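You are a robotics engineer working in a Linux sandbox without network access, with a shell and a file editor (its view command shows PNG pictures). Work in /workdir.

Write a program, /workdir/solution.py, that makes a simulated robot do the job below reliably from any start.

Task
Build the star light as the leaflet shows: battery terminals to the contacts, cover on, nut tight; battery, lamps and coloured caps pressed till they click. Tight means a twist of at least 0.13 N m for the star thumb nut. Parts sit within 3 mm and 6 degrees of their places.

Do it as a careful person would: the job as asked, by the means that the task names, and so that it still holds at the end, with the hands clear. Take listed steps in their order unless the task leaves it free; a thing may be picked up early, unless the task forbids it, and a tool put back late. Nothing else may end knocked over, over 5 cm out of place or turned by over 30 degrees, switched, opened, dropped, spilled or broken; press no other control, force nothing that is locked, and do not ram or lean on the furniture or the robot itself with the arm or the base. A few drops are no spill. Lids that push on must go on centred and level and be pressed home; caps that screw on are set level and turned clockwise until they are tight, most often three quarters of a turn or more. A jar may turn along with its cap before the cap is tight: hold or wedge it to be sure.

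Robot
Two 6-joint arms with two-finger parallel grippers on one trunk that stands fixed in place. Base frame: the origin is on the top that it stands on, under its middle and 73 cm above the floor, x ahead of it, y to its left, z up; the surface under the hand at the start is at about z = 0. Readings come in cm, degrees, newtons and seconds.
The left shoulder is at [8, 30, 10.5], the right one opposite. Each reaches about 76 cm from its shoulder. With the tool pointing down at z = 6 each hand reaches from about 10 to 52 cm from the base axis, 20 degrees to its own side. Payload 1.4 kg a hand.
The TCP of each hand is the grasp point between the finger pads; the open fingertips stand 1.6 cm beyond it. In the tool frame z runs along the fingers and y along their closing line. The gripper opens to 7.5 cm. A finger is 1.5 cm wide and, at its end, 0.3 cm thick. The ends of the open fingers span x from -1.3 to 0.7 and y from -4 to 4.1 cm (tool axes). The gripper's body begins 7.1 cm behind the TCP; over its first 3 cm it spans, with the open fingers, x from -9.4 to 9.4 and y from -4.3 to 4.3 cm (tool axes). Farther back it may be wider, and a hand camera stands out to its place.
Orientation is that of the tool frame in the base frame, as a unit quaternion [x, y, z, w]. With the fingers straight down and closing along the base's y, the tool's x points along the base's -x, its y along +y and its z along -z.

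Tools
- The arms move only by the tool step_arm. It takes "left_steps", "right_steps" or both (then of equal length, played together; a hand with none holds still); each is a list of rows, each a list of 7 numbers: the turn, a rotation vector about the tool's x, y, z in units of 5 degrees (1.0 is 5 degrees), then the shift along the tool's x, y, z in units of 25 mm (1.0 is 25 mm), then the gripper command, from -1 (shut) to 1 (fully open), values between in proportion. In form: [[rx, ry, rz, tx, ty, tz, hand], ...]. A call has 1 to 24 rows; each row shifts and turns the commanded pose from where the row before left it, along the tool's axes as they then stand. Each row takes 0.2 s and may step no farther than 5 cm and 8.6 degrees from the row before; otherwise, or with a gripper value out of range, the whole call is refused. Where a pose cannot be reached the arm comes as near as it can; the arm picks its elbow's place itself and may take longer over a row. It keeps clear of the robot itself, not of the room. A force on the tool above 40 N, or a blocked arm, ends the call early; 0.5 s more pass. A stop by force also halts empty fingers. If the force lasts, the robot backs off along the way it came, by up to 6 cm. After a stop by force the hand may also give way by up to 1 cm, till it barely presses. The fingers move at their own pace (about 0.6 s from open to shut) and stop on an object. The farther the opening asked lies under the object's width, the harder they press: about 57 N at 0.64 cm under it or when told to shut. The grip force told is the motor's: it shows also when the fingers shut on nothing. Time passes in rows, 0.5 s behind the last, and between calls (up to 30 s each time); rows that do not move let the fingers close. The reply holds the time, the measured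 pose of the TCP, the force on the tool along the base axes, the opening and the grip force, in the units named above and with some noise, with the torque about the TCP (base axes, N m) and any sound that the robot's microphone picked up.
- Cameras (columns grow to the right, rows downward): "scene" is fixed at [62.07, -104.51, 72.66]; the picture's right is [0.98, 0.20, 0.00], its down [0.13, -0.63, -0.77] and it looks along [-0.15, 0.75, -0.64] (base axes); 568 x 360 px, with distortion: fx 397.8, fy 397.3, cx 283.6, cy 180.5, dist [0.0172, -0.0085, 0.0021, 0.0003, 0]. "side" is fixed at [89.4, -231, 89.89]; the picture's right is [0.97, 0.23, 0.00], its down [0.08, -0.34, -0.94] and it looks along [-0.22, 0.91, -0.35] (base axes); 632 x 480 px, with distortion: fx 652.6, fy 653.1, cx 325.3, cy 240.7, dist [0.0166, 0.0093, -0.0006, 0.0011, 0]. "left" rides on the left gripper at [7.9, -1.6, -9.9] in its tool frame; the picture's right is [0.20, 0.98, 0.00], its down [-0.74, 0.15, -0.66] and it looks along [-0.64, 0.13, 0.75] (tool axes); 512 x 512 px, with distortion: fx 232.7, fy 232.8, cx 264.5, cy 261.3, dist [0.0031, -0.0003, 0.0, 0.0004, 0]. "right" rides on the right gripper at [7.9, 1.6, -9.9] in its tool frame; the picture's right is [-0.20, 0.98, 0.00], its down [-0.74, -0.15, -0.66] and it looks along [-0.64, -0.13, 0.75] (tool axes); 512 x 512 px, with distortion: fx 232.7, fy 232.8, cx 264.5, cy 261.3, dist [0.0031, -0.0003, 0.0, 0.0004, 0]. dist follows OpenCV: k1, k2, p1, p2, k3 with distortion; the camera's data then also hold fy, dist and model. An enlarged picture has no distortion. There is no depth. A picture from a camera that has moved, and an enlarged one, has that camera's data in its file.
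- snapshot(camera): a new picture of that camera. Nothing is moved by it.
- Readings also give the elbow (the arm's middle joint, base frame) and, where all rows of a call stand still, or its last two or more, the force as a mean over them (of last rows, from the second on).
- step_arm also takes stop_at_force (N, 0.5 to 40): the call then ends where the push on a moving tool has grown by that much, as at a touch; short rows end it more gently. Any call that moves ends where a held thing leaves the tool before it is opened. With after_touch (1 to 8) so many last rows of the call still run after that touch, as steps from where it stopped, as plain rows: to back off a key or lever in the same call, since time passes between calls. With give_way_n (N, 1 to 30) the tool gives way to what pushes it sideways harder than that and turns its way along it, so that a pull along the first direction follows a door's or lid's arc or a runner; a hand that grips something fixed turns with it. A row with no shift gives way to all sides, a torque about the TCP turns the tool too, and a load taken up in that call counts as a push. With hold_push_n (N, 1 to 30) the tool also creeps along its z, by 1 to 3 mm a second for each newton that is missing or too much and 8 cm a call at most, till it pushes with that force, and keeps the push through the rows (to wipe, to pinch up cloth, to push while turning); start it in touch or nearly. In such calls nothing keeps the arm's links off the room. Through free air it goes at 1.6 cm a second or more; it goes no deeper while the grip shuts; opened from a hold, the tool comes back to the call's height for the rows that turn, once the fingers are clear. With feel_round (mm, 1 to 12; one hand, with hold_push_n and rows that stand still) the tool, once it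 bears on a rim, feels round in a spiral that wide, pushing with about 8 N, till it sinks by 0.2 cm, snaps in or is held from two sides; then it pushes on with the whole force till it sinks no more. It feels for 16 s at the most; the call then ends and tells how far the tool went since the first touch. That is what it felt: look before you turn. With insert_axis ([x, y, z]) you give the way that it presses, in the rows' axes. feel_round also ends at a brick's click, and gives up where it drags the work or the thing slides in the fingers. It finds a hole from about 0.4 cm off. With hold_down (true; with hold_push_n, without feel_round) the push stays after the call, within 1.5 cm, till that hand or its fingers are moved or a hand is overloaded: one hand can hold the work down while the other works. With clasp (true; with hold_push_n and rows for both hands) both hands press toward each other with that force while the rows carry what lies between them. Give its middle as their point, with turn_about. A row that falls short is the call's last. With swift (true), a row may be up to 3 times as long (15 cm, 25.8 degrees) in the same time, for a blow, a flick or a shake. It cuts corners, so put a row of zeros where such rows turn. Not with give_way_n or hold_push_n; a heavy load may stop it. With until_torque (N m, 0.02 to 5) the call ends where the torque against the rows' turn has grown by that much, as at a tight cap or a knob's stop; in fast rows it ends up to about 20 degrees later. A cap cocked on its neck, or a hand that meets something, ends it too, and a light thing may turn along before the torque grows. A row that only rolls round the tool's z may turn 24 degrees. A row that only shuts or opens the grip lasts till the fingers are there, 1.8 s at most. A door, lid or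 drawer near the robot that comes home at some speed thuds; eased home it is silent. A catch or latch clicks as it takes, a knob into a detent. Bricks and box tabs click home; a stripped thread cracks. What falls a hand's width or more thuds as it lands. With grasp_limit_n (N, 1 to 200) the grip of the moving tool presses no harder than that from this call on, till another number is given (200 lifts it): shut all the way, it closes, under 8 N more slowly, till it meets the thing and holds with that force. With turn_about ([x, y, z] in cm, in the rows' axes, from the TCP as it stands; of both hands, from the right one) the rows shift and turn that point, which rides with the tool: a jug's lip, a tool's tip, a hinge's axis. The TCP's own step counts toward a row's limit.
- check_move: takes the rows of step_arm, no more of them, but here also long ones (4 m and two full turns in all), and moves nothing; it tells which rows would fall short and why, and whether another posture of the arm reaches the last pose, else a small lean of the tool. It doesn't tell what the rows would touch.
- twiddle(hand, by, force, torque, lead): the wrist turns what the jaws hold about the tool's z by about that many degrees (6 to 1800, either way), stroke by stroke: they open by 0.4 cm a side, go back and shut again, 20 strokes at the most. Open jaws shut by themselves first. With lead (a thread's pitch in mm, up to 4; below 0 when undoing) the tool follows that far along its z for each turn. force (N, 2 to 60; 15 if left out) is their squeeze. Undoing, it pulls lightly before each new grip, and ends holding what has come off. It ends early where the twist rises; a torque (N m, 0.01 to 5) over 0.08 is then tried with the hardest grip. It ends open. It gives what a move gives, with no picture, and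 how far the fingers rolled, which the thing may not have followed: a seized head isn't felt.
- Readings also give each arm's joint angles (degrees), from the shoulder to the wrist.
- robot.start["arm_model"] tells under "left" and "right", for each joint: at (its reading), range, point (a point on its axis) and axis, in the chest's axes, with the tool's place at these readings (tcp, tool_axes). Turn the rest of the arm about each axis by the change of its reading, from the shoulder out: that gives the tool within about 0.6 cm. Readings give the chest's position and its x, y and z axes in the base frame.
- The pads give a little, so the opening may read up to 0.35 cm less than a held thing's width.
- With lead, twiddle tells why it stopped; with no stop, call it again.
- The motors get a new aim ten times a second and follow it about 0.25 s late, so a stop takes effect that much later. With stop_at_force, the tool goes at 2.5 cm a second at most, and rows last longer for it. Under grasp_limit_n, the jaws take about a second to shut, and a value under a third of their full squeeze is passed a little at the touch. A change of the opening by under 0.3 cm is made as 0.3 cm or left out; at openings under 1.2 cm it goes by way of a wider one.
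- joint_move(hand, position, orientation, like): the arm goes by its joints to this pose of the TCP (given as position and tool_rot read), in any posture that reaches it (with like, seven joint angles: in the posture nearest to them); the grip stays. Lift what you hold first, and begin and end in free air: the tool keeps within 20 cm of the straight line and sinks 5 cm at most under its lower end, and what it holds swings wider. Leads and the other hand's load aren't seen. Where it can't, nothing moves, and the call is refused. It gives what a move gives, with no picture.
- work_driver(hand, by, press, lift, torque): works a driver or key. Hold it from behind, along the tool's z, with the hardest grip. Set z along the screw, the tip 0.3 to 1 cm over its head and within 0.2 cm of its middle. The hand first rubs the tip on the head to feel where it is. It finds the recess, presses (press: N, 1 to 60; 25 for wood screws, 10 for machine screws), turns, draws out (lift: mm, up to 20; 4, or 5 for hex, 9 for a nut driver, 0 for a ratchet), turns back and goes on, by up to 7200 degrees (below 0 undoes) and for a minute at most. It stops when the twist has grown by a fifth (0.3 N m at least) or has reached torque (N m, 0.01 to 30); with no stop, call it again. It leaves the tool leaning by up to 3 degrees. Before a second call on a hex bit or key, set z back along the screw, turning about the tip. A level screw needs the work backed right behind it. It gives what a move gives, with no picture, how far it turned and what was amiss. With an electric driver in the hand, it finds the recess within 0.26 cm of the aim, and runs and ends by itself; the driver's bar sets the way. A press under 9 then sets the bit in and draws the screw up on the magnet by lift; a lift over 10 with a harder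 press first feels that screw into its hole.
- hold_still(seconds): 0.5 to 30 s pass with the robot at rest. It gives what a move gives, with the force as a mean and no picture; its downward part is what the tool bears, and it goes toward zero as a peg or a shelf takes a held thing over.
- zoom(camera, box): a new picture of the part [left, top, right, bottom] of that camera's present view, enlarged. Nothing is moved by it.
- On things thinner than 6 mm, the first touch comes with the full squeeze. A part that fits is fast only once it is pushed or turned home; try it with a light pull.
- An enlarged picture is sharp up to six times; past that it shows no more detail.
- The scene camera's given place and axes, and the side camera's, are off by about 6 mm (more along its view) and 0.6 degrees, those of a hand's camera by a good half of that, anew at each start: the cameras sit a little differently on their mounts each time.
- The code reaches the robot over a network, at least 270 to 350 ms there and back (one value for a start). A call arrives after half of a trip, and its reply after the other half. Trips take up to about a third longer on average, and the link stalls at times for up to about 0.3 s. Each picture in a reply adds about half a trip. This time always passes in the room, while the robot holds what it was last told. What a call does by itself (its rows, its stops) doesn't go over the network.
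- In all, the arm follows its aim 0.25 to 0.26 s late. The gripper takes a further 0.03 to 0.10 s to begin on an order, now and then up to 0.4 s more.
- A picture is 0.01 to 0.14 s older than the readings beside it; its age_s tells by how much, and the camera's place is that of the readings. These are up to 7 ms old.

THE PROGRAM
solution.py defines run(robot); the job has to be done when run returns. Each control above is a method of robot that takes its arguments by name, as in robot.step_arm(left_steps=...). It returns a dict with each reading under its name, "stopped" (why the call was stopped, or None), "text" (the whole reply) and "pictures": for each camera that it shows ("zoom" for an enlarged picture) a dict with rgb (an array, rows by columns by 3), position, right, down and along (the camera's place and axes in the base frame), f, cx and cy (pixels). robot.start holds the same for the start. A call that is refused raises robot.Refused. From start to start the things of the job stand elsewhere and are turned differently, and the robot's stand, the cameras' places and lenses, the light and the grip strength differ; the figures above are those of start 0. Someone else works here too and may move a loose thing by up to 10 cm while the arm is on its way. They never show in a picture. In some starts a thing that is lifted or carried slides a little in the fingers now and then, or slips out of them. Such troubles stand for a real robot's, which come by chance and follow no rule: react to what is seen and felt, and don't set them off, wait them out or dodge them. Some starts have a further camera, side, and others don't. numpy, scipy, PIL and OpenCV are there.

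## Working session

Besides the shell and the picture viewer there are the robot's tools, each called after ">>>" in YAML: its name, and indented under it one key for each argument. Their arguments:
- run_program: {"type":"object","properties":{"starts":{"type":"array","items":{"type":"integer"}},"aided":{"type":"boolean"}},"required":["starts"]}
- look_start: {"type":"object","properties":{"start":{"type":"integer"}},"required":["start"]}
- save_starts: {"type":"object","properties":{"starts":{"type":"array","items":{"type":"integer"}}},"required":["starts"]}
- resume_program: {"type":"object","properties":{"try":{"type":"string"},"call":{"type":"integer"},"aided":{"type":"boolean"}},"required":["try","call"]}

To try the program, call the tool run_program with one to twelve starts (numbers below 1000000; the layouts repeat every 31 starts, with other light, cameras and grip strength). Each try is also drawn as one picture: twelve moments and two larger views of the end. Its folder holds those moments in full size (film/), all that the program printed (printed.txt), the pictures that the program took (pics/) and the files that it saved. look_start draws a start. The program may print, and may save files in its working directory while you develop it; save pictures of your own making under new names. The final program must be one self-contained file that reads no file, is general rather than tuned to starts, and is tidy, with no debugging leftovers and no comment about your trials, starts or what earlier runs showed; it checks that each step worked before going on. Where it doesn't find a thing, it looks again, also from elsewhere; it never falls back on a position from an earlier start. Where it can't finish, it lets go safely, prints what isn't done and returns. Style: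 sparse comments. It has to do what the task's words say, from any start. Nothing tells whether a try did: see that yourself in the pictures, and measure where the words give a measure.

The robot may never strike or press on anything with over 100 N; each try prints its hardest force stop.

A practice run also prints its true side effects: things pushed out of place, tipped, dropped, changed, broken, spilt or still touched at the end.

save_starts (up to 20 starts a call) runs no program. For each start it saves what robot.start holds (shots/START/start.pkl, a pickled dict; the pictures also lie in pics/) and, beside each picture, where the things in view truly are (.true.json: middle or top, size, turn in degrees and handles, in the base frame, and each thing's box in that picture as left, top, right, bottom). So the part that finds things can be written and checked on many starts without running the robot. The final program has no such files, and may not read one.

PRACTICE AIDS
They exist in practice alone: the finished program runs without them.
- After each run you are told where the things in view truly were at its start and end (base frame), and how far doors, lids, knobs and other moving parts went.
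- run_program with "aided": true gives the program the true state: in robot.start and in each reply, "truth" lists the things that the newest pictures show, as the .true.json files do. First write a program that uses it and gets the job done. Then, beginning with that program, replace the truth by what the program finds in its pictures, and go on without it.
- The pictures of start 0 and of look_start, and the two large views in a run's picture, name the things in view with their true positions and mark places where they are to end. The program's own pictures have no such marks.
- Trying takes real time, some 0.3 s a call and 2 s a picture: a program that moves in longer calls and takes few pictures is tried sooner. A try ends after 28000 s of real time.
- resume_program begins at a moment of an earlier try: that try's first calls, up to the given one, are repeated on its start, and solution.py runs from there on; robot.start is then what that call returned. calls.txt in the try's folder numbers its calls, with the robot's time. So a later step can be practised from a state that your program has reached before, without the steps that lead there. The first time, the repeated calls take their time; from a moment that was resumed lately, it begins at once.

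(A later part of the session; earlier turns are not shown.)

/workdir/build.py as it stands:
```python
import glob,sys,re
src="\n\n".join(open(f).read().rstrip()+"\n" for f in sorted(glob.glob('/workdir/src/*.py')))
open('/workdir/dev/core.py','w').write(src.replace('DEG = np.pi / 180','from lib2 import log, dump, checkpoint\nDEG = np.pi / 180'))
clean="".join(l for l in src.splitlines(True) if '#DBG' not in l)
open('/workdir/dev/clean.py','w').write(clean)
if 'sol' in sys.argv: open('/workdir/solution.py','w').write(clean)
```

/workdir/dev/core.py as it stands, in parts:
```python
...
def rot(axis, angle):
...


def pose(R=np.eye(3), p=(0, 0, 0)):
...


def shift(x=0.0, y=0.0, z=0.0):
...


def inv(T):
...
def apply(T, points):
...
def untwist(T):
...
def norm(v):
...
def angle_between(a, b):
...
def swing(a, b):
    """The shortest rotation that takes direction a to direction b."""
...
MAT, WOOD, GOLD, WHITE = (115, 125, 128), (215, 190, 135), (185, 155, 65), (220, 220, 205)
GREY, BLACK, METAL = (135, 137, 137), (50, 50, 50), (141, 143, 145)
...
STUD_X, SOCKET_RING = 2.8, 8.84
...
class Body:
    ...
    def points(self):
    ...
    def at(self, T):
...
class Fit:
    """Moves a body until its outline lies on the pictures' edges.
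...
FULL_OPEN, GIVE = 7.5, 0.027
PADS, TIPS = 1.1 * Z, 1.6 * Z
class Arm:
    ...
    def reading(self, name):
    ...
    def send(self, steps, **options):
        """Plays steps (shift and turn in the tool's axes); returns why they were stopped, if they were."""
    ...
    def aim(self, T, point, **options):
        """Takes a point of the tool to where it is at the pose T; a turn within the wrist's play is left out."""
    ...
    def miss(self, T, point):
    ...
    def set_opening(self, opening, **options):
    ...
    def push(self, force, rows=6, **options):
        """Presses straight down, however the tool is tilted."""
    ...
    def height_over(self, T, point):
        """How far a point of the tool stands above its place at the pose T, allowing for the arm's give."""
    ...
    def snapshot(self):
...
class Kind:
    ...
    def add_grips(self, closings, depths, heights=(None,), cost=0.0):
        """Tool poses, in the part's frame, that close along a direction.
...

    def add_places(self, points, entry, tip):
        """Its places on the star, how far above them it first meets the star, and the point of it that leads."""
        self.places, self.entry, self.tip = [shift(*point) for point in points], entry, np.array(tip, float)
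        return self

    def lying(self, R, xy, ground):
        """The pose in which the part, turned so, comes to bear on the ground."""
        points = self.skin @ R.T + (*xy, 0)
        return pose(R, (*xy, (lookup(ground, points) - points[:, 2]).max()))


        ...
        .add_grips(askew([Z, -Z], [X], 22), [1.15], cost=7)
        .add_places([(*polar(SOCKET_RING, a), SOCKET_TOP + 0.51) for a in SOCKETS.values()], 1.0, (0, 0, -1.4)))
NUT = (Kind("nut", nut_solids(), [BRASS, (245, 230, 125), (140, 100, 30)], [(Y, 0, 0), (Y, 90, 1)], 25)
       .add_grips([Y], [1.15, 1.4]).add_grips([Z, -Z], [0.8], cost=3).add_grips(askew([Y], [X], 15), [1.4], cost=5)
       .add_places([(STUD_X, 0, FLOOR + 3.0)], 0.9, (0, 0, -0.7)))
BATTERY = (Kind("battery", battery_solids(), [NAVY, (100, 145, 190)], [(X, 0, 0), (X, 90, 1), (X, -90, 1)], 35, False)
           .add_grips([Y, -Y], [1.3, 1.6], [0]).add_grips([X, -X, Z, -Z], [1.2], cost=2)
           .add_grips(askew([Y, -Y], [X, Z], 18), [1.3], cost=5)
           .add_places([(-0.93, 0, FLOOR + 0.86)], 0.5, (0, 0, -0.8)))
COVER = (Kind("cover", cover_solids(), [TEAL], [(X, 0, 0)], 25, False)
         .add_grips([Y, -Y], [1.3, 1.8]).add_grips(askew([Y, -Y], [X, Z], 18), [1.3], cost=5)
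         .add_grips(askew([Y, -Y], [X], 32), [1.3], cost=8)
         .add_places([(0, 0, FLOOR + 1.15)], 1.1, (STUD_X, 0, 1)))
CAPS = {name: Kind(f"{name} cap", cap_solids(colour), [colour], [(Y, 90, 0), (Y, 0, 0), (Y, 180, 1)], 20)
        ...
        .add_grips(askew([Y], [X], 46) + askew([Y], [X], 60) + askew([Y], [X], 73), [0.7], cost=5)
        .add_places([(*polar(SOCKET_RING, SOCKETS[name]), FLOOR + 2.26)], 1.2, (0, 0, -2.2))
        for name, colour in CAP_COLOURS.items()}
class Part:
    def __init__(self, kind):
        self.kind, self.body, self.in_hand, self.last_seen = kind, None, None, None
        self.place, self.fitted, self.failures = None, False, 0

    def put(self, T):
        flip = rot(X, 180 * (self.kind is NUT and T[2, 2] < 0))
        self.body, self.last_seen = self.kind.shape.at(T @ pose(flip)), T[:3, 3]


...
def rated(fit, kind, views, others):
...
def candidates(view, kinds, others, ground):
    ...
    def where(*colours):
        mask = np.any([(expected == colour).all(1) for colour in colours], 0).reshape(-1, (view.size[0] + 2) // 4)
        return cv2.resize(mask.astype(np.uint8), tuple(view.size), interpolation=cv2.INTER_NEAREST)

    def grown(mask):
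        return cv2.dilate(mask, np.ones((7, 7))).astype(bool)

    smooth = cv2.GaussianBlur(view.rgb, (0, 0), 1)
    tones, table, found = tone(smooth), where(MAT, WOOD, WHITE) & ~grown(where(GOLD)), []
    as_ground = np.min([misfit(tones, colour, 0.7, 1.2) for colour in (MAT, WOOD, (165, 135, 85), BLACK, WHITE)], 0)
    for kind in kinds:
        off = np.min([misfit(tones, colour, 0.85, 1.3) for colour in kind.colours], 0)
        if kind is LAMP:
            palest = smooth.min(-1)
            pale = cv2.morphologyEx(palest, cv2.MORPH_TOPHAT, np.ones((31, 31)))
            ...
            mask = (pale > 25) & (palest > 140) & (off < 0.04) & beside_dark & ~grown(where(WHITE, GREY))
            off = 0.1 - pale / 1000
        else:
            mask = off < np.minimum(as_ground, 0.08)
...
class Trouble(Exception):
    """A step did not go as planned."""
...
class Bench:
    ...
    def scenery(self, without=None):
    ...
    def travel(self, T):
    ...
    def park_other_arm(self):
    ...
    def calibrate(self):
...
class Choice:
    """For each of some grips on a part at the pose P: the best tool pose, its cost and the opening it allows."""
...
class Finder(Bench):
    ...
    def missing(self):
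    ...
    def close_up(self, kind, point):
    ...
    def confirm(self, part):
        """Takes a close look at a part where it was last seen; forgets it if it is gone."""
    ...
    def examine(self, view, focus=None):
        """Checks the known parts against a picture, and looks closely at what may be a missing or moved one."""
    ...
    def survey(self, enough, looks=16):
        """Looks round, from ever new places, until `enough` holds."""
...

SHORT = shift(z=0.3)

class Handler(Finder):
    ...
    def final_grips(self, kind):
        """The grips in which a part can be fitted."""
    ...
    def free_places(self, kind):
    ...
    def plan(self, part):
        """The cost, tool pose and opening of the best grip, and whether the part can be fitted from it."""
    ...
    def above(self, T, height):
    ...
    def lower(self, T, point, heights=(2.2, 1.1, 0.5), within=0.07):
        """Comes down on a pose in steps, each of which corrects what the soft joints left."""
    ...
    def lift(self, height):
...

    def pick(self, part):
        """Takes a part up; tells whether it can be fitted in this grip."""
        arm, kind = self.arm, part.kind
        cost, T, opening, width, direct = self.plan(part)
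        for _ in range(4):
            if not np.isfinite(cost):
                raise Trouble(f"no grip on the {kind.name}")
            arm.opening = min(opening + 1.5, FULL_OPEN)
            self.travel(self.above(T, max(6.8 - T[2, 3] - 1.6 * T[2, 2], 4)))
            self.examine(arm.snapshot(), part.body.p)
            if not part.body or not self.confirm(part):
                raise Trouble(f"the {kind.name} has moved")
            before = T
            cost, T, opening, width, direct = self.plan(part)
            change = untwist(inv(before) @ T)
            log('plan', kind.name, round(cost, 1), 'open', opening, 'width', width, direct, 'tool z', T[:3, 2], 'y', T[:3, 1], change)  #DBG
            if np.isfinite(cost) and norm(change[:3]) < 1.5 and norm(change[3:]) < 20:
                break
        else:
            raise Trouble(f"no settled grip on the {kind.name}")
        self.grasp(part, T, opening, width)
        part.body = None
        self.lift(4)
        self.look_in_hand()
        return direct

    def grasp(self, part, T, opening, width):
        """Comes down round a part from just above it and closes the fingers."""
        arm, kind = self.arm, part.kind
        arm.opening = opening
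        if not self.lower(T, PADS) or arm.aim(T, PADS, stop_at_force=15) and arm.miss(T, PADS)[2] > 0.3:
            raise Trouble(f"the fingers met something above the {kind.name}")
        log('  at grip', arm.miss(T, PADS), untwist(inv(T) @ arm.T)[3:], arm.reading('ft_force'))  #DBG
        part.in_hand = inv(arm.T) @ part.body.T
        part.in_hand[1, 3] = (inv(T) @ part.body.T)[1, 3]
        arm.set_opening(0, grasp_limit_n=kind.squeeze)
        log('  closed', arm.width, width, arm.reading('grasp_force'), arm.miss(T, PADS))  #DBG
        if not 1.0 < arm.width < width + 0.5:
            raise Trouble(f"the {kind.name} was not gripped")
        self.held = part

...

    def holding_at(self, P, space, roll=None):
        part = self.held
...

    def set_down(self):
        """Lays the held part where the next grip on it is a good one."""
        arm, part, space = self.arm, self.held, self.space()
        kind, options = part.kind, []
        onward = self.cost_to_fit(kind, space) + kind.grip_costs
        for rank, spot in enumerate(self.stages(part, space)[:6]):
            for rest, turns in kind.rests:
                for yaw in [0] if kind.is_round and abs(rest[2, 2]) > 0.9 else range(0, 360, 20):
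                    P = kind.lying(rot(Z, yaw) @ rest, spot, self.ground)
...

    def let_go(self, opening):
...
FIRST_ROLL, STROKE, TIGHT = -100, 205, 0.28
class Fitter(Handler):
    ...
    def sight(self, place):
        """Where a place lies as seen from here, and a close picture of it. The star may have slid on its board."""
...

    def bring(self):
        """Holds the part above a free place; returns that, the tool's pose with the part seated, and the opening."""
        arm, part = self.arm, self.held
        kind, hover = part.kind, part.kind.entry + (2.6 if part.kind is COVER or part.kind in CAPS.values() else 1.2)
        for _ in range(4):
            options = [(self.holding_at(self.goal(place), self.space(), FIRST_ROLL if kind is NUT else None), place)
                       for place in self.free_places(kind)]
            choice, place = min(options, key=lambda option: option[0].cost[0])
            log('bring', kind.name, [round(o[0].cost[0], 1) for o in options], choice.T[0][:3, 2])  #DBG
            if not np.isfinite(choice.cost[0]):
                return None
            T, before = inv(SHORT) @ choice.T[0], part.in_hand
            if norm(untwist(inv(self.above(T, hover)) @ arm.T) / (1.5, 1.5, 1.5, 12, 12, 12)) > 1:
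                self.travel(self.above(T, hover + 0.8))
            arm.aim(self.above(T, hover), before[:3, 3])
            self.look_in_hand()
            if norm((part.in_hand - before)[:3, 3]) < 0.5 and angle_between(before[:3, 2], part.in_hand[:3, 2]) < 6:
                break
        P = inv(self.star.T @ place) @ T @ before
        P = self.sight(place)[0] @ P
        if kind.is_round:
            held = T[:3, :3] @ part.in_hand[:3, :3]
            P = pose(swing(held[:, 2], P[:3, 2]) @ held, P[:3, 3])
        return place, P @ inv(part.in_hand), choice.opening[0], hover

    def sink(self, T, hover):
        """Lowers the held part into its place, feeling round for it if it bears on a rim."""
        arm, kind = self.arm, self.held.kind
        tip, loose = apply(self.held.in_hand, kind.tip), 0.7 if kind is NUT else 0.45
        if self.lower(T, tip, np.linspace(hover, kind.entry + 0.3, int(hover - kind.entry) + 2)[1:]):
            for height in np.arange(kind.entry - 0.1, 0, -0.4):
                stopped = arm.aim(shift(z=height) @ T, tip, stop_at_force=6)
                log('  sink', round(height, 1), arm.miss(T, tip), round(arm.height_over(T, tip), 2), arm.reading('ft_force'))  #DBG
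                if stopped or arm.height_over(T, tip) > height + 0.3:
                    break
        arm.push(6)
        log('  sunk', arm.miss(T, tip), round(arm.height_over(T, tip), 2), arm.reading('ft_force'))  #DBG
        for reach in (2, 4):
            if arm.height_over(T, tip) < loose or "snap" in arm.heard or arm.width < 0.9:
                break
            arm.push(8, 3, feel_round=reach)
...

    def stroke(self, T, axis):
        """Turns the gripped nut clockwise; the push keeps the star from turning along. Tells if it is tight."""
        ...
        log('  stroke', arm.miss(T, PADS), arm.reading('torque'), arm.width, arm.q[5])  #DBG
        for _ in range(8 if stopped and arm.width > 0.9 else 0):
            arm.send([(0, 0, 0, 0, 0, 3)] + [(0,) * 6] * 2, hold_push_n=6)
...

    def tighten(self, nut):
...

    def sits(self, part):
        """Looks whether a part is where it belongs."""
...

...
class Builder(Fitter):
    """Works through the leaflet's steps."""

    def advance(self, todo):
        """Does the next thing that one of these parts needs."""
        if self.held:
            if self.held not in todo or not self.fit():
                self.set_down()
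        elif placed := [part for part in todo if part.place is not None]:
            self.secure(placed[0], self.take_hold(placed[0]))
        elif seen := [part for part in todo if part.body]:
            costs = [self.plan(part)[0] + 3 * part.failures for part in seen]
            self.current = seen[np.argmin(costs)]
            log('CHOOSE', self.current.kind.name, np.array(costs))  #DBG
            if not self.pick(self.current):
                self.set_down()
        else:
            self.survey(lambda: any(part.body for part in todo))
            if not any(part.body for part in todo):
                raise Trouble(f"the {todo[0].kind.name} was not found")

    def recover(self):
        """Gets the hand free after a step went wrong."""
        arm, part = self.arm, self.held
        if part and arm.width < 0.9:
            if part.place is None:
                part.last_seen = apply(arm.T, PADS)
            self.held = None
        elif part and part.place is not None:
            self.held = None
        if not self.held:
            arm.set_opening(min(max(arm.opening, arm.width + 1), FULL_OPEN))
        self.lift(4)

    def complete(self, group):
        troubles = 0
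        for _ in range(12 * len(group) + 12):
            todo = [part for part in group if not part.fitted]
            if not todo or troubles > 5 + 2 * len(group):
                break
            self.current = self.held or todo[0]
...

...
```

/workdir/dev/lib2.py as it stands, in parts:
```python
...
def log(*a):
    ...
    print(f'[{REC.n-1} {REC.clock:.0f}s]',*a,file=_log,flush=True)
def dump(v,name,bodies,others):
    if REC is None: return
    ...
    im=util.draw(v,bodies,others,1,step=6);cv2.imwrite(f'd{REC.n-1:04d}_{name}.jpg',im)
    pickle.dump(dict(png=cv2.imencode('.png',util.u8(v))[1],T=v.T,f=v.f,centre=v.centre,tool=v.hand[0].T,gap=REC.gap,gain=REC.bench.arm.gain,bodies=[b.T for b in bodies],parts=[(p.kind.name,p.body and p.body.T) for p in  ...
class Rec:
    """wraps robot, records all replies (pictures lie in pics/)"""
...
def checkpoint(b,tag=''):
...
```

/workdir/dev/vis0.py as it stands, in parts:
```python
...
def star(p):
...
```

```bash
cd /workdir; export OMP_NUM_THREADS=1
python3 - <<'E'
def sub(p,*pairs):
    s=open(p).read()
    for a,b in zip(pairs[::2],pairs[1::2]):
        assert a in s,(p,a)
        s=s.replace(a,b)
    open(p,'w').write(s)
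def cut(p,a,b,new):
    s=open(p).read();i=s.index(a);j=s.index(b,i) if b else len(s)
    open(p,'w').write(s[:i]+new+s[j:])
open('dev/ed.py','w').write('''def sub(p,*pairs):
    p='/workdir/src/'+p;s=open(p).read()
    for a,b in zip(pairs[::2],pairs[1::2]):
        assert a in s,(p,a)
        s=s.replace(a,b)
    open(p,'w').write(s)
def cut(p,a,b,new):
    p='/workdir/src/'+p;s=open(p).read();i=s.index(a);j=s.index(b,i) if b else len(s)
    open(p,'w').write(s[:i]+new+s[j:])
''')
cut('src/f_parts.py','    def add_places','    def lying','''    def add_places(self, points, tip, hover, entry, inside):
        """Its places on the star and the point of it that leads.

        Then heights over a place: to line up at, where it may first meet a rim, and under which it has gone in.
        """
        self.places, self.tip = [shift(*point) for point in points], np.array(tip, float)
        self.hover, self.entry, self.inside = hover, entry, inside
        return self

''')
sub('src/f_parts.py','SOCKETS.values()], 1.0, (0, 0, -1.4)))','SOCKETS.values()], -1.4 * Z, 2.2, 1.0, 0.7))',
 'FLOOR + 3.0)], 0.9, (0, 0, -0.7)))','FLOOR + 3.0)], -0.7 * Z, 2.1, 0.9, 0.7))',
 '0.86)], 0.5, (0, 0, -0.8)))','0.86)], -0.8 * Z, 1.7, 0.5, 0.45))',
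 '1.15)], 1.1, (STUD_X, 0, 1)))','1.15)], (STUD_X, 0, 1), 3.7, 1.1, 0.45))',
 '2.26)], 1.2, (0, 0, -2.2))','2.26)], -2.2 * Z, 3.8, 1.2, 0.8)',
 '.add_grips([Y, -Y], [1.3, 1.6], [0])','.add_grips([Y, -Y], [1.5, 1.7], [0])',
 '        self.place, self.fitted, self.failures = None, False, 0\n','        self.place, self.fitted, self.searched, self.failures = None, False, False, 0\n',
 'self.body, self.last_seen = self.kind.shape.at(T @ pose(flip)), T[:3, 3]','self.body, self.last_seen, self.searched = self.kind.shape.at(T @ pose(flip)), T[:3, 3], False',
 '''            off = 0.1 - pale / 1000
''','''            yellow = (smooth[..., 0] + smooth[..., 1]) / 2 - smooth[..., 2]
            on_star = where(WHITE, GREY).astype(bool)
            if on_star.any():
                mask |= on_star & (yellow > np.median(yellow[on_star]) + 16) & (off < 0.04)
            off = 0.1 - pale / 1000
''',
 'where(MAT, WOOD, WHITE) & ~grown','where(MAT, WOOD, WHITE, GREY) & ~grown')

cut('src/j_handle.py','    def pick(self','    def holding_at','''    def pick(self, part):
        """Takes a part up; tells whether it can be fitted in this grip."""
        arm, kind = self.arm, part.kind
        cost, T, opening, width, direct = self.plan(part)
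        change = np.full(6, np.inf)
        for _ in range(5):
            if not np.isfinite(cost):
                raise Trouble(f"no grip on the {kind.name}")
            arm.opening = min(opening + 1.5, FULL_OPEN)
            if norm(change[:3]) > 1.5 or norm(change[3:]) > 15:
                self.travel(self.above(T, max(6.8 - T[2, 3] - 1.6 * T[2, 2], 4)))
            if norm(change[:3]) < 2 and norm(change[3:]) < 45:
                break
            self.examine(arm.snapshot(), part.body.p)
            if not part.body or not self.confirm(part):
                raise Trouble(f"the {kind.name} has moved")
            before = T
            cost, T, opening, width, direct = self.plan(part)
            change = untwist(inv(before) @ T)
            log('plan', kind.name, round(cost, 1), 'open', opening, 'width', width, direct, 'tool z', T[:3, 2], 'y', T[:3, 1], change)  #DBG
        else:
            raise Trouble(f"no settled grip on the {kind.name}")
        self.grasp(part, T, opening, width)
        part.body = None
        self.lift(4)
        return direct

    def grasp(self, part, T, opening, width):
        """Comes down round a part from just above it and closes the fingers."""
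        arm, kind = self.arm, part.kind
        arm.opening = opening
        for _ in range(3 if self.lower(T, PADS) else 0):
            if arm.aim(T, PADS, stop_at_force=12) or arm.miss(T, PADS)[2] < 0.12:
                break
        log('  at grip', arm.miss(T, PADS), untwist(inv(T) @ arm.T)[3:], arm.reading('ft_force'))  #DBG
        if arm.miss(T, PADS)[2] > 0.4:
            raise Trouble(f"the fingers met something above the {kind.name}")
        arm.set_opening(0, grasp_limit_n=kind.squeeze)
        part.in_hand = inv(arm.T) @ part.body.T
        part.in_hand[1, 3] = (inv(T) @ part.body.T)[1, 3]
        log('  closed', arm.width, width, arm.reading('grasp_force'), arm.miss(T, PADS))  #DBG
        if not 1.0 < arm.width < width + 0.5:
            raise Trouble(f"the {kind.name} was not gripped")
        self.held = part

    def check_grip(self):
        if self.arm.width < EMPTY:
            raise Trouble(f"the {self.held.kind.name} slipped out")

    def look_in_hand(self):
        """Measures how the held part sits in the fingers; a big slip is believed only where it shows clearly."""
        self.check_grip()
        arm, part = self.arm, self.held
        kind, others = part.kind, self.scenery()
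        view = self.close_up(kind, apply(arm.T, part.in_hand[:3, 3]))
        tool = view.hand[0].T
        pads, start = tool @ pose(rot(Y, -36), PADS), tool @ part.in_hand

        def fitted(T, reaches, sigma, scale):
            crop = view.crop(T[:3, 3], 2 * kind.radius + 4, scale / kind.radius ** 0.7)
            return rated(Fit(kind.shape.at(T), [crop], others, sigma, pads, reaches, step=4), kind, [crop], others)

        firm = np.array([0.25, 0.06, 0.04 * kind.radius ** 0.5, 0.6, 1, 0.6])
        fit = fitted(start, (20, 10, 6, 4, 3), firm, 50)
        log('in hand', kind.name, round(fit.merit, 2), round(fit.support, 2), fit.move, 'at', (inv(tool) @ fit.T)[:3, 3], arm.width)  #DBG
        if fit.merit < 0.6:
            turns = [pads @ pose(rot(axis, angle)) @ inv(pads) @ start for axis in (X, Y, Z) for angle in (-25, 25)]
            slipped = max((fitted(T, (24, 12, 6, 4, 3), [0.5, 0.1, 0.3, 7, 15, 7], 35) for T in [start] + turns),
                          key=lambda fit: fit.merit)
            slipped = fitted(slipped.T, (6, 4, 3), 2 * firm, 50)
            log('   or', round(slipped.merit, 2), round(slipped.support, 2), untwist(inv(pads) @ slipped.T @ inv(start) @ pads))  #DBG
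            fit = slipped if slipped.merit > max(fit.merit + 0.17, 0.45) else fit
        dump(view, 'hand', [kind.shape.at(fit.T)], others, start=start)  #DBG
        if fit.support > 0.22:
            part.in_hand = inv(tool) @ fit.T

''')
sub('src/j_handle.py','SHORT = shift(z=0.3)','SHORT, EMPTY = shift(z=0.3), 0.7',
'''        arm, part, space = self.arm, self.held, self.space()
        kind, options = part.kind, []
''','''        self.check_grip()
        arm, part, space = self.arm, self.held, self.space()
        kind, options = part.kind, []
        anyhow = [(rot(X, 180) @ part.in_hand[:3, :3], 3)]
''','for rest, turns in kind.rests:\n                for yaw','for rest, turns in kind.rests + anyhow * (not options):\n                for yaw')

cut('src/k_fit.py','    def bring(self','    def stroke','''    def bring(self):
        """Holds the part above a free place; returns that, the tool's pose with the part seated, and the opening."""
        arm, part = self.arm, self.held
        kind = part.kind
        for _ in range(4):
            options = [(self.holding_at(self.goal(place), self.space(), FIRST_ROLL if kind is NUT else None), place)
                       for place in self.free_places(kind)]
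            choice, place = min(options, key=lambda option: option[0].cost[0])
            log('bring', kind.name, [round(o[0].cost[0], 1) for o in options], choice.T[0][:3, 2])  #DBG
            if not np.isfinite(choice.cost[0]):
                return None
            T, before = inv(SHORT) @ choice.T[0], part.in_hand
            if norm(untwist(inv(self.above(T, kind.hover)) @ arm.T) / (1.5, 1.5, 1.5, 12, 12, 12)) > 1:
                self.travel(self.above(T, kind.hover + 0.8))
            arm.aim(self.above(T, kind.hover), before[:3, 3])
            self.look_in_hand()
            if norm((part.in_hand - before)[:3, 3]) < 0.5 and angle_between(before[:3, 2], part.in_hand[:3, 2]) < 6:
                break
        P = inv(self.star.T @ place) @ T @ before
        P = self.sight(place)[0] @ P
        if kind.is_round:
            held = T[:3, :3] @ part.in_hand[:3, :3]
            P = pose(swing(held[:, 2], P[:3, 2]) @ held, P[:3, 3])
        return place, P @ inv(part.in_hand), choice.opening[0]

    def clicked(self):
        return "snap" in self.arm.heard

    def sink(self, T):
        """Lowers the held part into its place, feeling round for it if it bears on a rim."""
        arm, kind = self.arm, self.held.kind
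        tip, arm.heard = apply(self.held.in_hand, kind.tip), ""
        if self.lower(T, tip, np.linspace(kind.hover, kind.entry + 0.35, int(kind.hover - kind.entry) + 2)[1:]):
            for height in np.arange(kind.entry - 0.15, 0, -0.4):
                stopped = arm.aim(shift(z=height) @ T, tip, stop_at_force=8)
                log('  sink', round(height, 1), arm.miss(T, tip), round(arm.height_over(T, tip), 2), arm.reading('ft_force'))  #DBG
                if stopped or arm.height_over(T, tip) > height + 0.45:
                    break
        arm.push(5)
        log('  sunk', arm.miss(T, tip), round(arm.height_over(T, tip), 2), arm.reading('ft_force'))  #DBG
        for reach in (2.5, 4):
            if arm.height_over(T, tip) < kind.inside or self.clicked() or arm.width < EMPTY:
                break
            arm.push(8, 3, feel_round=reach)
            log('  felt', arm.miss(T, tip), round(arm.height_over(T, tip), 2), arm.reading('ft_force'))  #DBG
        self.check_grip()
        return arm.height_over(T, tip) < kind.inside + 0.15 or self.clicked()

    def press(self, forces):
        """Presses ever harder till the part clicks."""
        for force in forces:
            if self.clicked() or self.arm.push(force):
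                break
            log('  press', force, self.arm.T[:3, 3], self.arm.reading('ft_force'), self.arm.width)  #DBG
        self.arm.push(2, 3)
        return self.clicked()

    def press_home(self, part):
        """Presses a part that stands in its place with the shut fingertips."""
        arm, kind = self.arm, part.kind
        leans = np.array([np.eye(3)] + [rot(axis, angle) for axis in (X, Y) for angle in (12, -12)])
        turns = (rot(Z, np.arange(0, 10 if kind.is_round else 360, 10))[:, None] @ leans).reshape(-1, 3, 3)
        touches = pose(turns @ rot(X, 180), kind.shape.points[:, 2].max() * Z) @ pose(p=-TIPS)
        choice = Choice(arm, self.space(part), kind, self.goal(part.place), None, touches, np.zeros(len(touches)))
        k = np.argmin(choice.cost - 30 * choice.T[:, 2, 2] ** 2)
        if not np.isfinite(choice.cost[k]):
            raise Trouble(f"no way to press the {kind.name}")
        T, arm.opening = inv(self.goal(part.place)) @ choice.T[k], 0
        self.travel(self.above(choice.T[k], 2.5))
        T, arm.heard = self.check_seat(part) @ T, ""
        self.lower(T, TIPS, (1.3, 0.5))
        part.fitted = self.press((8, 16, 24, 30))
        log('  pressed', arm.miss(T, TIPS))  #DBG
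        self.lift(3)
        if not part.fitted:
            if part.failures % 3 == 2:
                part.place = None
            raise Trouble(f"the {kind.name} did not click")

''')
cut('src/k_fit.py','    def sits(self',None,'''    def check_seat(self, part):
        """Looks whether a part is in its place; returns that place as seen from here."""
        goal, view = self.sight(part.place)
        kind, others = part.kind, self.scenery(part)
        views = [view.crop(goal[:3, 3], 2 * kind.radius + 4, 45 / kind.radius ** 0.7)]
        fit = rated(Fit(kind.shape.at(goal), views, others, [0.2, 0.2, 0.2, 3, 3, 3], reaches=(16, 8, 4, 3), step=4),
                    kind, views, others)
        off = untwist(inv(goal) @ fit.T)
        log('sits', kind.name, round(fit.merit, 2), round(fit.support, 2), off); dump(view, 'sits', [kind.shape.at(fit.T)], others)  #DBG
        if fit.merit < 0.25 or norm(off[:2]) > 0.4 or norm(off[3:5]) > 10:
            part.place = None
            self.confirm(part)
            raise Trouble(f"the {kind.name} does not sit right")
        return goal

    def fit(self):
        """Puts the held part in its place; tells whether that could be tried in this grip."""
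        part, brought = self.held, self.bring()
        if brought is None:
            return False
        kind, (place, T, opening) = part.kind, brought
        if not self.sink(T):
            raise Trouble(f"the {kind.name} did not go in")
        part.place = place
        part.put(self.star.T @ place)
        if kind is NUT:
            self.screw_home(part)
            return True
        home = kind is COVER or self.press((12, 19) if T[2, 2] < -0.94 else ())
        self.let_go(opening)
        if home:
            self.check_seat(part)
            part.fitted = True
        return True

    def screw_home(self, nut):
        if not self.held:
            self.take_hold(nut)
        tight = self.tighten(nut)
        self.let_go(4)
        self.check_seat(nut)
        if not tight:
            raise Trouble("the nut is not tight")
        nut.fitted = True

    def take_hold(self, nut):
        arm = self.arm
        choice = Choice(arm, self.space(nut), NUT, self.goal(nut.place), self.final_grips(NUT), roll=FIRST_ROLL)
        k = np.argmin(choice.cost + NUT.grip_costs)
        if not np.isfinite(choice.cost[k]):
            raise Trouble("no grip on the nut")
        arm.opening, T = choice.opening[k], shift(z=-0.15) @ choice.T[k]
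        self.travel(self.above(T, 4.5))
        T = inv(self.star.T @ nut.place) @ T
        self.grasp(nut, self.sight(nut.place)[0] @ T, choice.opening[k], NUT.widths[k])
''')
sub('src/k_fit.py','arm.width > 0.9','arm.width > EMPTY')
cut('src/l_job.py','    def advance','    def complete','''    def advance(self, todo):
        """Does the next thing that one of these parts needs."""
        if self.held:
            if self.held not in todo or not self.fit():
                self.set_down()
        elif lost := [part for part in self.missing() if not part.searched]:
            self.survey(lambda: all(part.body for part in lost), 5)
            for part in lost:
                part.searched = not part.body
        elif placed := [part for part in todo if part.place is not None]:
            self.current = placed[0]
            (self.screw_home if placed[0].kind is NUT else self.press_home)(placed[0])
        elif seen := [part for part in todo if part.body]:
            costs = [self.plan(part)[0] + 3 * part.failures for part in seen]
            self.current = seen[np.argmin(costs)]
            log('CHOOSE', self.current.kind.name, np.array(costs))  #DBG
            if not self.pick(self.current):
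                self.set_down()
        else:
            self.survey(lambda: any(part.body for part in todo))
            if not any(part.body for part in todo):
                raise Trouble(f"the {todo[0].kind.name} was not found")

    def recover(self):
        """Gets the hand free after a step went wrong."""
        arm, part = self.arm, self.held
        arm.send(np.zeros((4, 6)))
        if part and (arm.width < EMPTY or part.place is not None):
            if part.place is None:
                part.last_seen = apply(arm.T, PADS)
            self.held = None
        if not self.held and arm.opening == 0 and arm.width > EMPTY:
            arm.set_opening(min(arm.width + 1, FULL_OPEN))
        if (height := apply(arm.T, TIPS)[2]) < 9:
            self.lift(min(10 - height, 4.5))

''')
sub('dev/../../workdir/dev/lib2.py' if 0 else 'dev/lib2.py','def dump(v,name,bodies,others):','def dump(v,name,bodies,others,**kw):','pickle.dump(dict(png=','pickle.dump(dict(kw,png=')
E
cat > solution.py <<'E'
import sys; sys.path.insert(0,'/workdir/dev')
from exp import *
def run(robot):
    robot=Rec(robot);b=robot.bench=Builder(robot)
    b.park_other_arm();b.calibrate();b.survey(lambda: not b.missing());checkpoint(b,'surveyed')
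    for g in (b.parts[3:8],b.parts[8:]): b.complete(g)
    print([p.kind.name for p in b.parts if not p.fitted])
E
python3 build.py; python3 -c "
import sys;sys.path.insert(0,'dev');import core"; python3 -m pyflakes dev/core.py 2>/dev/null | head
```

```text
(no output)
```

>>> run_program:
  starts: [7,12,3,9]

```text
start 7: the program ran to its end; ended at 1031 s after 606 calls; force stops 0; side effects: none; picture: runs/021_start7/film.png
truly, at the start (base frame, cm): star battery cover middle [20.0, 7.6, 2.0], turned -64.0 degrees; block battery middle [22.5, -4.2, 1.8], turned 49.0 degrees; star thumb nut middle [17.4, -12.6, 1.6], turned 95.0 degrees; push-in lamp middle [7.4, 0.8, 0.8], turned -49.0 degrees; red lamp cap middle [63.1, -45.4, 2.8], turned 158.0 degrees; push-in lamp middle [12.2, -8.4, 1.7], turned 126.0 degrees; green lamp cap middle [55.3, -33.3, 2.8], turned 83.0 degrees; push-in lamp middle [17.1, -3.8, 1.7], turned 59.0 degrees; yellow lamp cap middle [63.4, -32.8, 2.8], turned 121.0 degrees; push-in lamp middle [21.8, -10.5, 1.7], turned 30.0 degrees; blue lamp cap middle [70.9, -34.8, 2.8], turned 175.0 degrees; push-in lamp middle [26.1, 9.0, 1.7], turned -45.0 degrees; pink lamp cap middle [53.1, -43.2, 2.8], turned 29.0 degrees; star light case middle [43.6, -17.2, 3.3], turned -45.0 degrees; star light kit board middle [43.3, -17.5, 1.1], turned -45.0 degrees; kraft party bag middle [46.3, 19.4, 5.9]
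truly, at the end (base frame, cm): star battery cover middle [20.0, 7.7, 2.0], turned -63.0 degrees; block battery middle [22.5, -4.2, 1.8], turned 49.0 degrees; star thumb nut middle [17.4, -12.6, 1.6], turned 95.0 degrees; push-in lamp middle [48.8, -12.0, 4.2], turned 22.0 degrees; red lamp cap middle [48.8, -12.0, 4.8], turned 137.0 degrees; push-in lamp middle [41.2, -26.9, 4.2], turned -114.0 degrees; green lamp cap middle [50.4, -22.3, 4.8], turned 164.0 degrees; push-in lamp middle [33.9, -19.6, 4.2], turned 129.0 degrees; yellow lamp cap middle [41.2, -26.9, 4.8], turned 44.0 degrees; push-in lamp middle [50.4, -22.3, 4.2], turned 56.0 degrees; blue lamp cap middle [33.9, -19.6, 4.8], turned 163.0 degrees; push-in lamp middle [38.6, -10.4, 4.2], turned 124.0 degrees; pink lamp cap middle [38.6, -10.4, 4.8], turned 135.0 degrees; star light case middle [43.7, -17.2, 3.3], turned -45.0 degrees; star light kit board middle [43.4, -17.4, 1.1], turned -45.0 degrees; favour box middle [10.5, 58.1, 3.3], turned 50.0 degrees
truly, parts that move: car drawer slides from 0 (shut) to 375 (open) mm: 0 at the start, 0 to 0 on the way, 0 at the end
trouble: the lamp has moved
trouble: the lamp has moved
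['battery', 'cover', 'nut']

start 12: the program ran to its end; ended at 1135 s after 668 calls; force stops 0; side effects: none; picture: runs/021_start12/film.png
truly, at the start (base frame, cm): star battery cover middle [15.2, 0.8, 2.1], turned 72.0 degrees; block battery middle [22.2, -7.4, 1.8], turned -49.0 degrees; star thumb nut middle [19.7, -13.1, 1.6], turned -80.0 degrees; push-in lamp middle [33.2, 16.7, 0.8], turned 45.0 degrees; red lamp cap middle [48.0, -41.5, 2.8], turned 78.0 degrees; push-in lamp middle [23.1, 7.3, 1.7], turned -137.0 degrees; green lamp cap middle [63.1, -29.6, 2.8], turned 39.0 degrees; push-in lamp middle [29.6, 5.8, 1.7], turned -11.0 degrees; yellow lamp cap middle [67.4, -39.5, 2.8], turned -153.0 degrees; push-in lamp middle [16.7, -7.6, 1.7], turned -111.0 degrees; blue lamp cap middle [56.1, -34.0, 2.8], turned 170.0 degrees; push-in lamp middle [23.6, -2.9, 1.7], turned -22.0 degrees; pink lamp cap middle [71.2, -31.6, 2.8], turned 1.0 degrees; kraft party bag middle [45.4, 22.3, 5.9]; star light case middle [43.6, -17.2, 3.3], turned -45.0 degrees; star light kit board middle [43.3, -17.5, 1.1], turned -45.0 degrees
truly, at the end (base frame, cm): star battery cover middle [15.2, 0.8, 2.1], turned 72.0 degrees; block battery middle [22.2, -7.3, 1.8], turned -49.0 degrees; star thumb nut middle [19.8, -13.1, 1.6], turned -80.0 degrees; push-in lamp middle [48.8, -11.9, 4.2], turned -129.0 degrees; red lamp cap middle [48.8, -11.9, 4.8], turned 117.0 degrees; push-in lamp middle [41.2, -26.8, 4.2], turned -117.0 degrees; green lamp cap middle [50.4, -22.2, 4.8], turned 140.0 degrees; push-in lamp middle [50.4, -22.2, 4.2], turned -91.0 degrees; yellow lamp cap middle [41.2, -26.8, 4.8], turned -178.0 degrees; push-in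 lamp middle [33.9, -19.5, 4.2], turned 101.0 degrees; blue lamp cap middle [33.9, -19.5, 4.8], turned 47.0 degrees; push-in lamp middle [38.6, -10.3, 4.2], turned 169.0 degrees; pink lamp cap middle [38.6, -10.3, 4.8], turned 10.0 degrees; star light case middle [43.7, -17.1, 3.3], turned -45.0 degrees; star light kit board middle [43.4, -17.4, 1.1], turned -45.0 degrees; favour jar lid middle [57.6, 8.1, 8.1], turned 135.0 degrees
trouble: the lamp has moved
trouble: the pink cap has moved
trouble: the pink cap has moved
trouble: the pink cap has moved
trouble: the pink cap has moved
trouble: the pink cap has moved
trouble: the pink cap has moved
trouble: the pink cap has moved
trouble: the pink cap has moved
trouble: the pink cap has moved
trouble: the pink cap has moved
trouble: the pink cap has moved
['battery', 'cover', 'nut']

start 3: the program ran to its end; ended at 1331 s after 772 calls; force stops 0; side effects: none; picture: runs/021_start3/film.png
truly, at the start (base frame, cm): star battery cover middle [21.3, 1.6, 2.1], turned -69.0 degrees; block battery middle [24.5, 10.4, 1.8], turned 139.0 degrees; star thumb nut middle [21.2, -13.9, 1.6], turned -93.0 degrees; push-in lamp middle [12.5, -0.8, 1.7], turned -85.0 degrees; red lamp cap middle [63.5, -45.1, 2.8], turned -173.0 degrees; push-in lamp middle [33.5, -2.5, 1.7], turned 18.0 degrees; green lamp cap middle [49.0, -42.7, 2.8], turned 99.0 degrees; push-in lamp middle [33.2, 18.4, 0.8], turned -96.0 degrees; yellow lamp cap middle [66.0, -38.3, 2.8], turned 27.0 degrees; push-in lamp middle [27.0, -8.6, 1.7], turned -111.0 degrees; blue lamp cap middle [56.3, -34.2, 2.8], turned 118.0 degrees; push-in lamp middle [19.5, -5.5, 1.7], turned -97.0 degrees; pink lamp cap middle [71.1,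 -34.0, 2.8], turned 29.0 degrees; kraft party bag middle [45.4, 23.2, 5.9]; star light case middle [43.6, -17.2, 3.3], turned -45.0 degrees; star light kit board middle [43.3, -17.5, 1.1], turned -45.0 degrees
truly, at the end (base frame, cm): star battery cover middle [21.3, 1.6, 2.1], turned -69.0 degrees; block battery middle [24.6, 10.4, 1.8], turned 139.0 degrees; star thumb nut middle [21.3, -13.9, 1.6], turned -93.0 degrees; push-in lamp middle [50.5, -22.2, 4.2], turned -122.0 degrees; red lamp cap middle [48.9, -11.9, 4.8], turned 53.0 degrees; push-in lamp middle [38.7, -10.3, 4.2], turned 52.0 degrees; green lamp cap middle [50.5, -22.2, 4.8], turned 108.0 degrees; push-in lamp middle [33.2, 18.4, 0.8], turned -96.0 degrees; yellow lamp cap middle [41.3, -26.8, 4.8], turned -29.0 degrees; push-in lamp middle [34.0, -19.5, 4.2], turned 130.0 degrees; blue lamp cap middle [34.0, -19.5, 4.8], turned 57.0 degrees; push-in lamp middle [41.3, -26.8, 4.2], turned -81.0 degrees; pink lamp cap middle [38.7, -10.3, 4.8], turned 93.0 degrees; star light case middle [43.8, -17.1, 3.3], turned -45.0 degrees; star light kit board middle [43.4, -17.5, 1.1], turned -45.0 degrees; favour jar lid middle [57.6, 8.1, 8.1], turned 135.0 degrees
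truly, parts that move: car drawer slides from 0 (shut) to 375 (open) mm: 0 at the start, 0 to 0 on the way, 0 at the end
trouble: the lamp does not sit right
trouble: the lamp has moved
trouble: the lamp has moved
trouble: the lamp has moved
trouble: the lamp has moved
trouble: the lamp has moved
trouble: the lamp has moved
trouble: the lamp has moved
trouble: the lamp has moved
trouble: the lamp has moved
trouble: the lamp has moved
trouble: no grip on the lamp
trouble: no grip on the lamp
trouble: no grip on the lamp
trouble: no grip on the lamp
trouble: no grip on the lamp
trouble: the yellow cap slipped out
['battery', 'cover', 'nut', 'lamp']

start 9: the program ran to its end; ended at 1098 s after 658 calls; force stops 0; side effects: none; picture: runs/021_start9/film.png
truly, at the start (base frame, cm): star battery cover middle [25.8, -2.6, 2.1], turned -137.0 degrees; block battery middle [25.4, 10.1, 1.8], turned 120.0 degrees; star thumb nut middle [32.8, 14.7, 1.6], turned -49.0 degrees; push-in lamp middle [43.7, 8.9, 0.8], turned 30.0 degrees; red lamp cap middle [50.1, -44.4, 2.8], turned -53.0 degrees; push-in lamp middle [34.9, 2.2, 1.7], turned -72.0 degrees; green lamp cap middle [72.8, -33.5, 2.8], turned 110.0 degrees; push-in lamp middle [11.1, -6.9, 1.7], turned -66.0 degrees; yellow lamp cap middle [64.5, -37.9, 2.8], turned -164.0 degrees; push-in lamp middle [16.1, -10.0, 1.7], turned -162.0 degrees; blue lamp cap middle [58.0, -33.9, 2.8], turned 35.0 degrees; push-in lamp middle [20.4, 6.9, 1.7], turned 21.0 degrees; pink lamp cap middle [67.0, -55.3, 1.9], turned 96.0 degrees; kraft party bag middle [45.5, 22.3, 5.9]; favour jar lid middle [57.6, 8.1, 8.1], turned 135.0 degrees; favour jar middle [57.6, 8.1, 4.3], turned 135.0 degrees
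truly, at the end (base frame, cm): star battery cover middle [25.8, -2.6, 2.1], turned -137.0 degrees; block battery middle [25.4, 10.1, 1.8], turned 120.0 degrees; star thumb nut middle [32.8, 14.7, 1.6], turned -49.0 degrees; push-in lamp middle [43.7, 8.9, 0.8], turned 30.0 degrees; red lamp cap middle [48.7, -12.1, 4.8], turned 26.0 degrees; push-in lamp middle [50.4, -22.3, 4.2], turned -67.0 degrees; green lamp cap middle [50.4, -22.3, 4.8], turned 101.0 degrees; push-in lamp middle [38.5, -10.5, 4.2], turned 157.0 degrees; yellow lamp cap middle [41.2, -27.0, 4.8], turned -174.0 degrees; push-in lamp middle [33.8, -19.7, 4.2], turned 99.0 degrees; blue lamp cap middle [33.8, -19.7, 4.8], turned 100.0 degrees; push-in lamp middle [19.8, -10.1, 1.7], turned 85.0 degrees; pink lamp cap middle [38.5, -10.5, 4.8], turned 156.0 degrees; star light case middle [43.6, -17.2, 3.3], turned -45.0 degrees; star light kit board middle [43.4, -17.5, 1.1], turned -45.0 degrees; leaflet middle [76.2, -10.8, 13.3], turned -43.0 degrees
trouble: the fingers met something above the lamp
trouble: the fingers met something above the lamp
trouble: the fingers met something above the lamp
trouble: the lamp has moved
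trouble: the fingers met something above the lamp
trouble: the lamp has moved
trouble: the fingers met something above the lamp
trouble: the lamp has moved
trouble: the fingers met something above the lamp
trouble: the lamp has moved
trouble: the fingers met something above the lamp
trouble: the lamp has moved
trouble: the fingers met something above the lamp
trouble: the lamp has moved
trouble: the fingers met something above the lamp
trouble: the lamp has moved
['battery', 'cover', 'nut', 'lamp', 'lamp']
```

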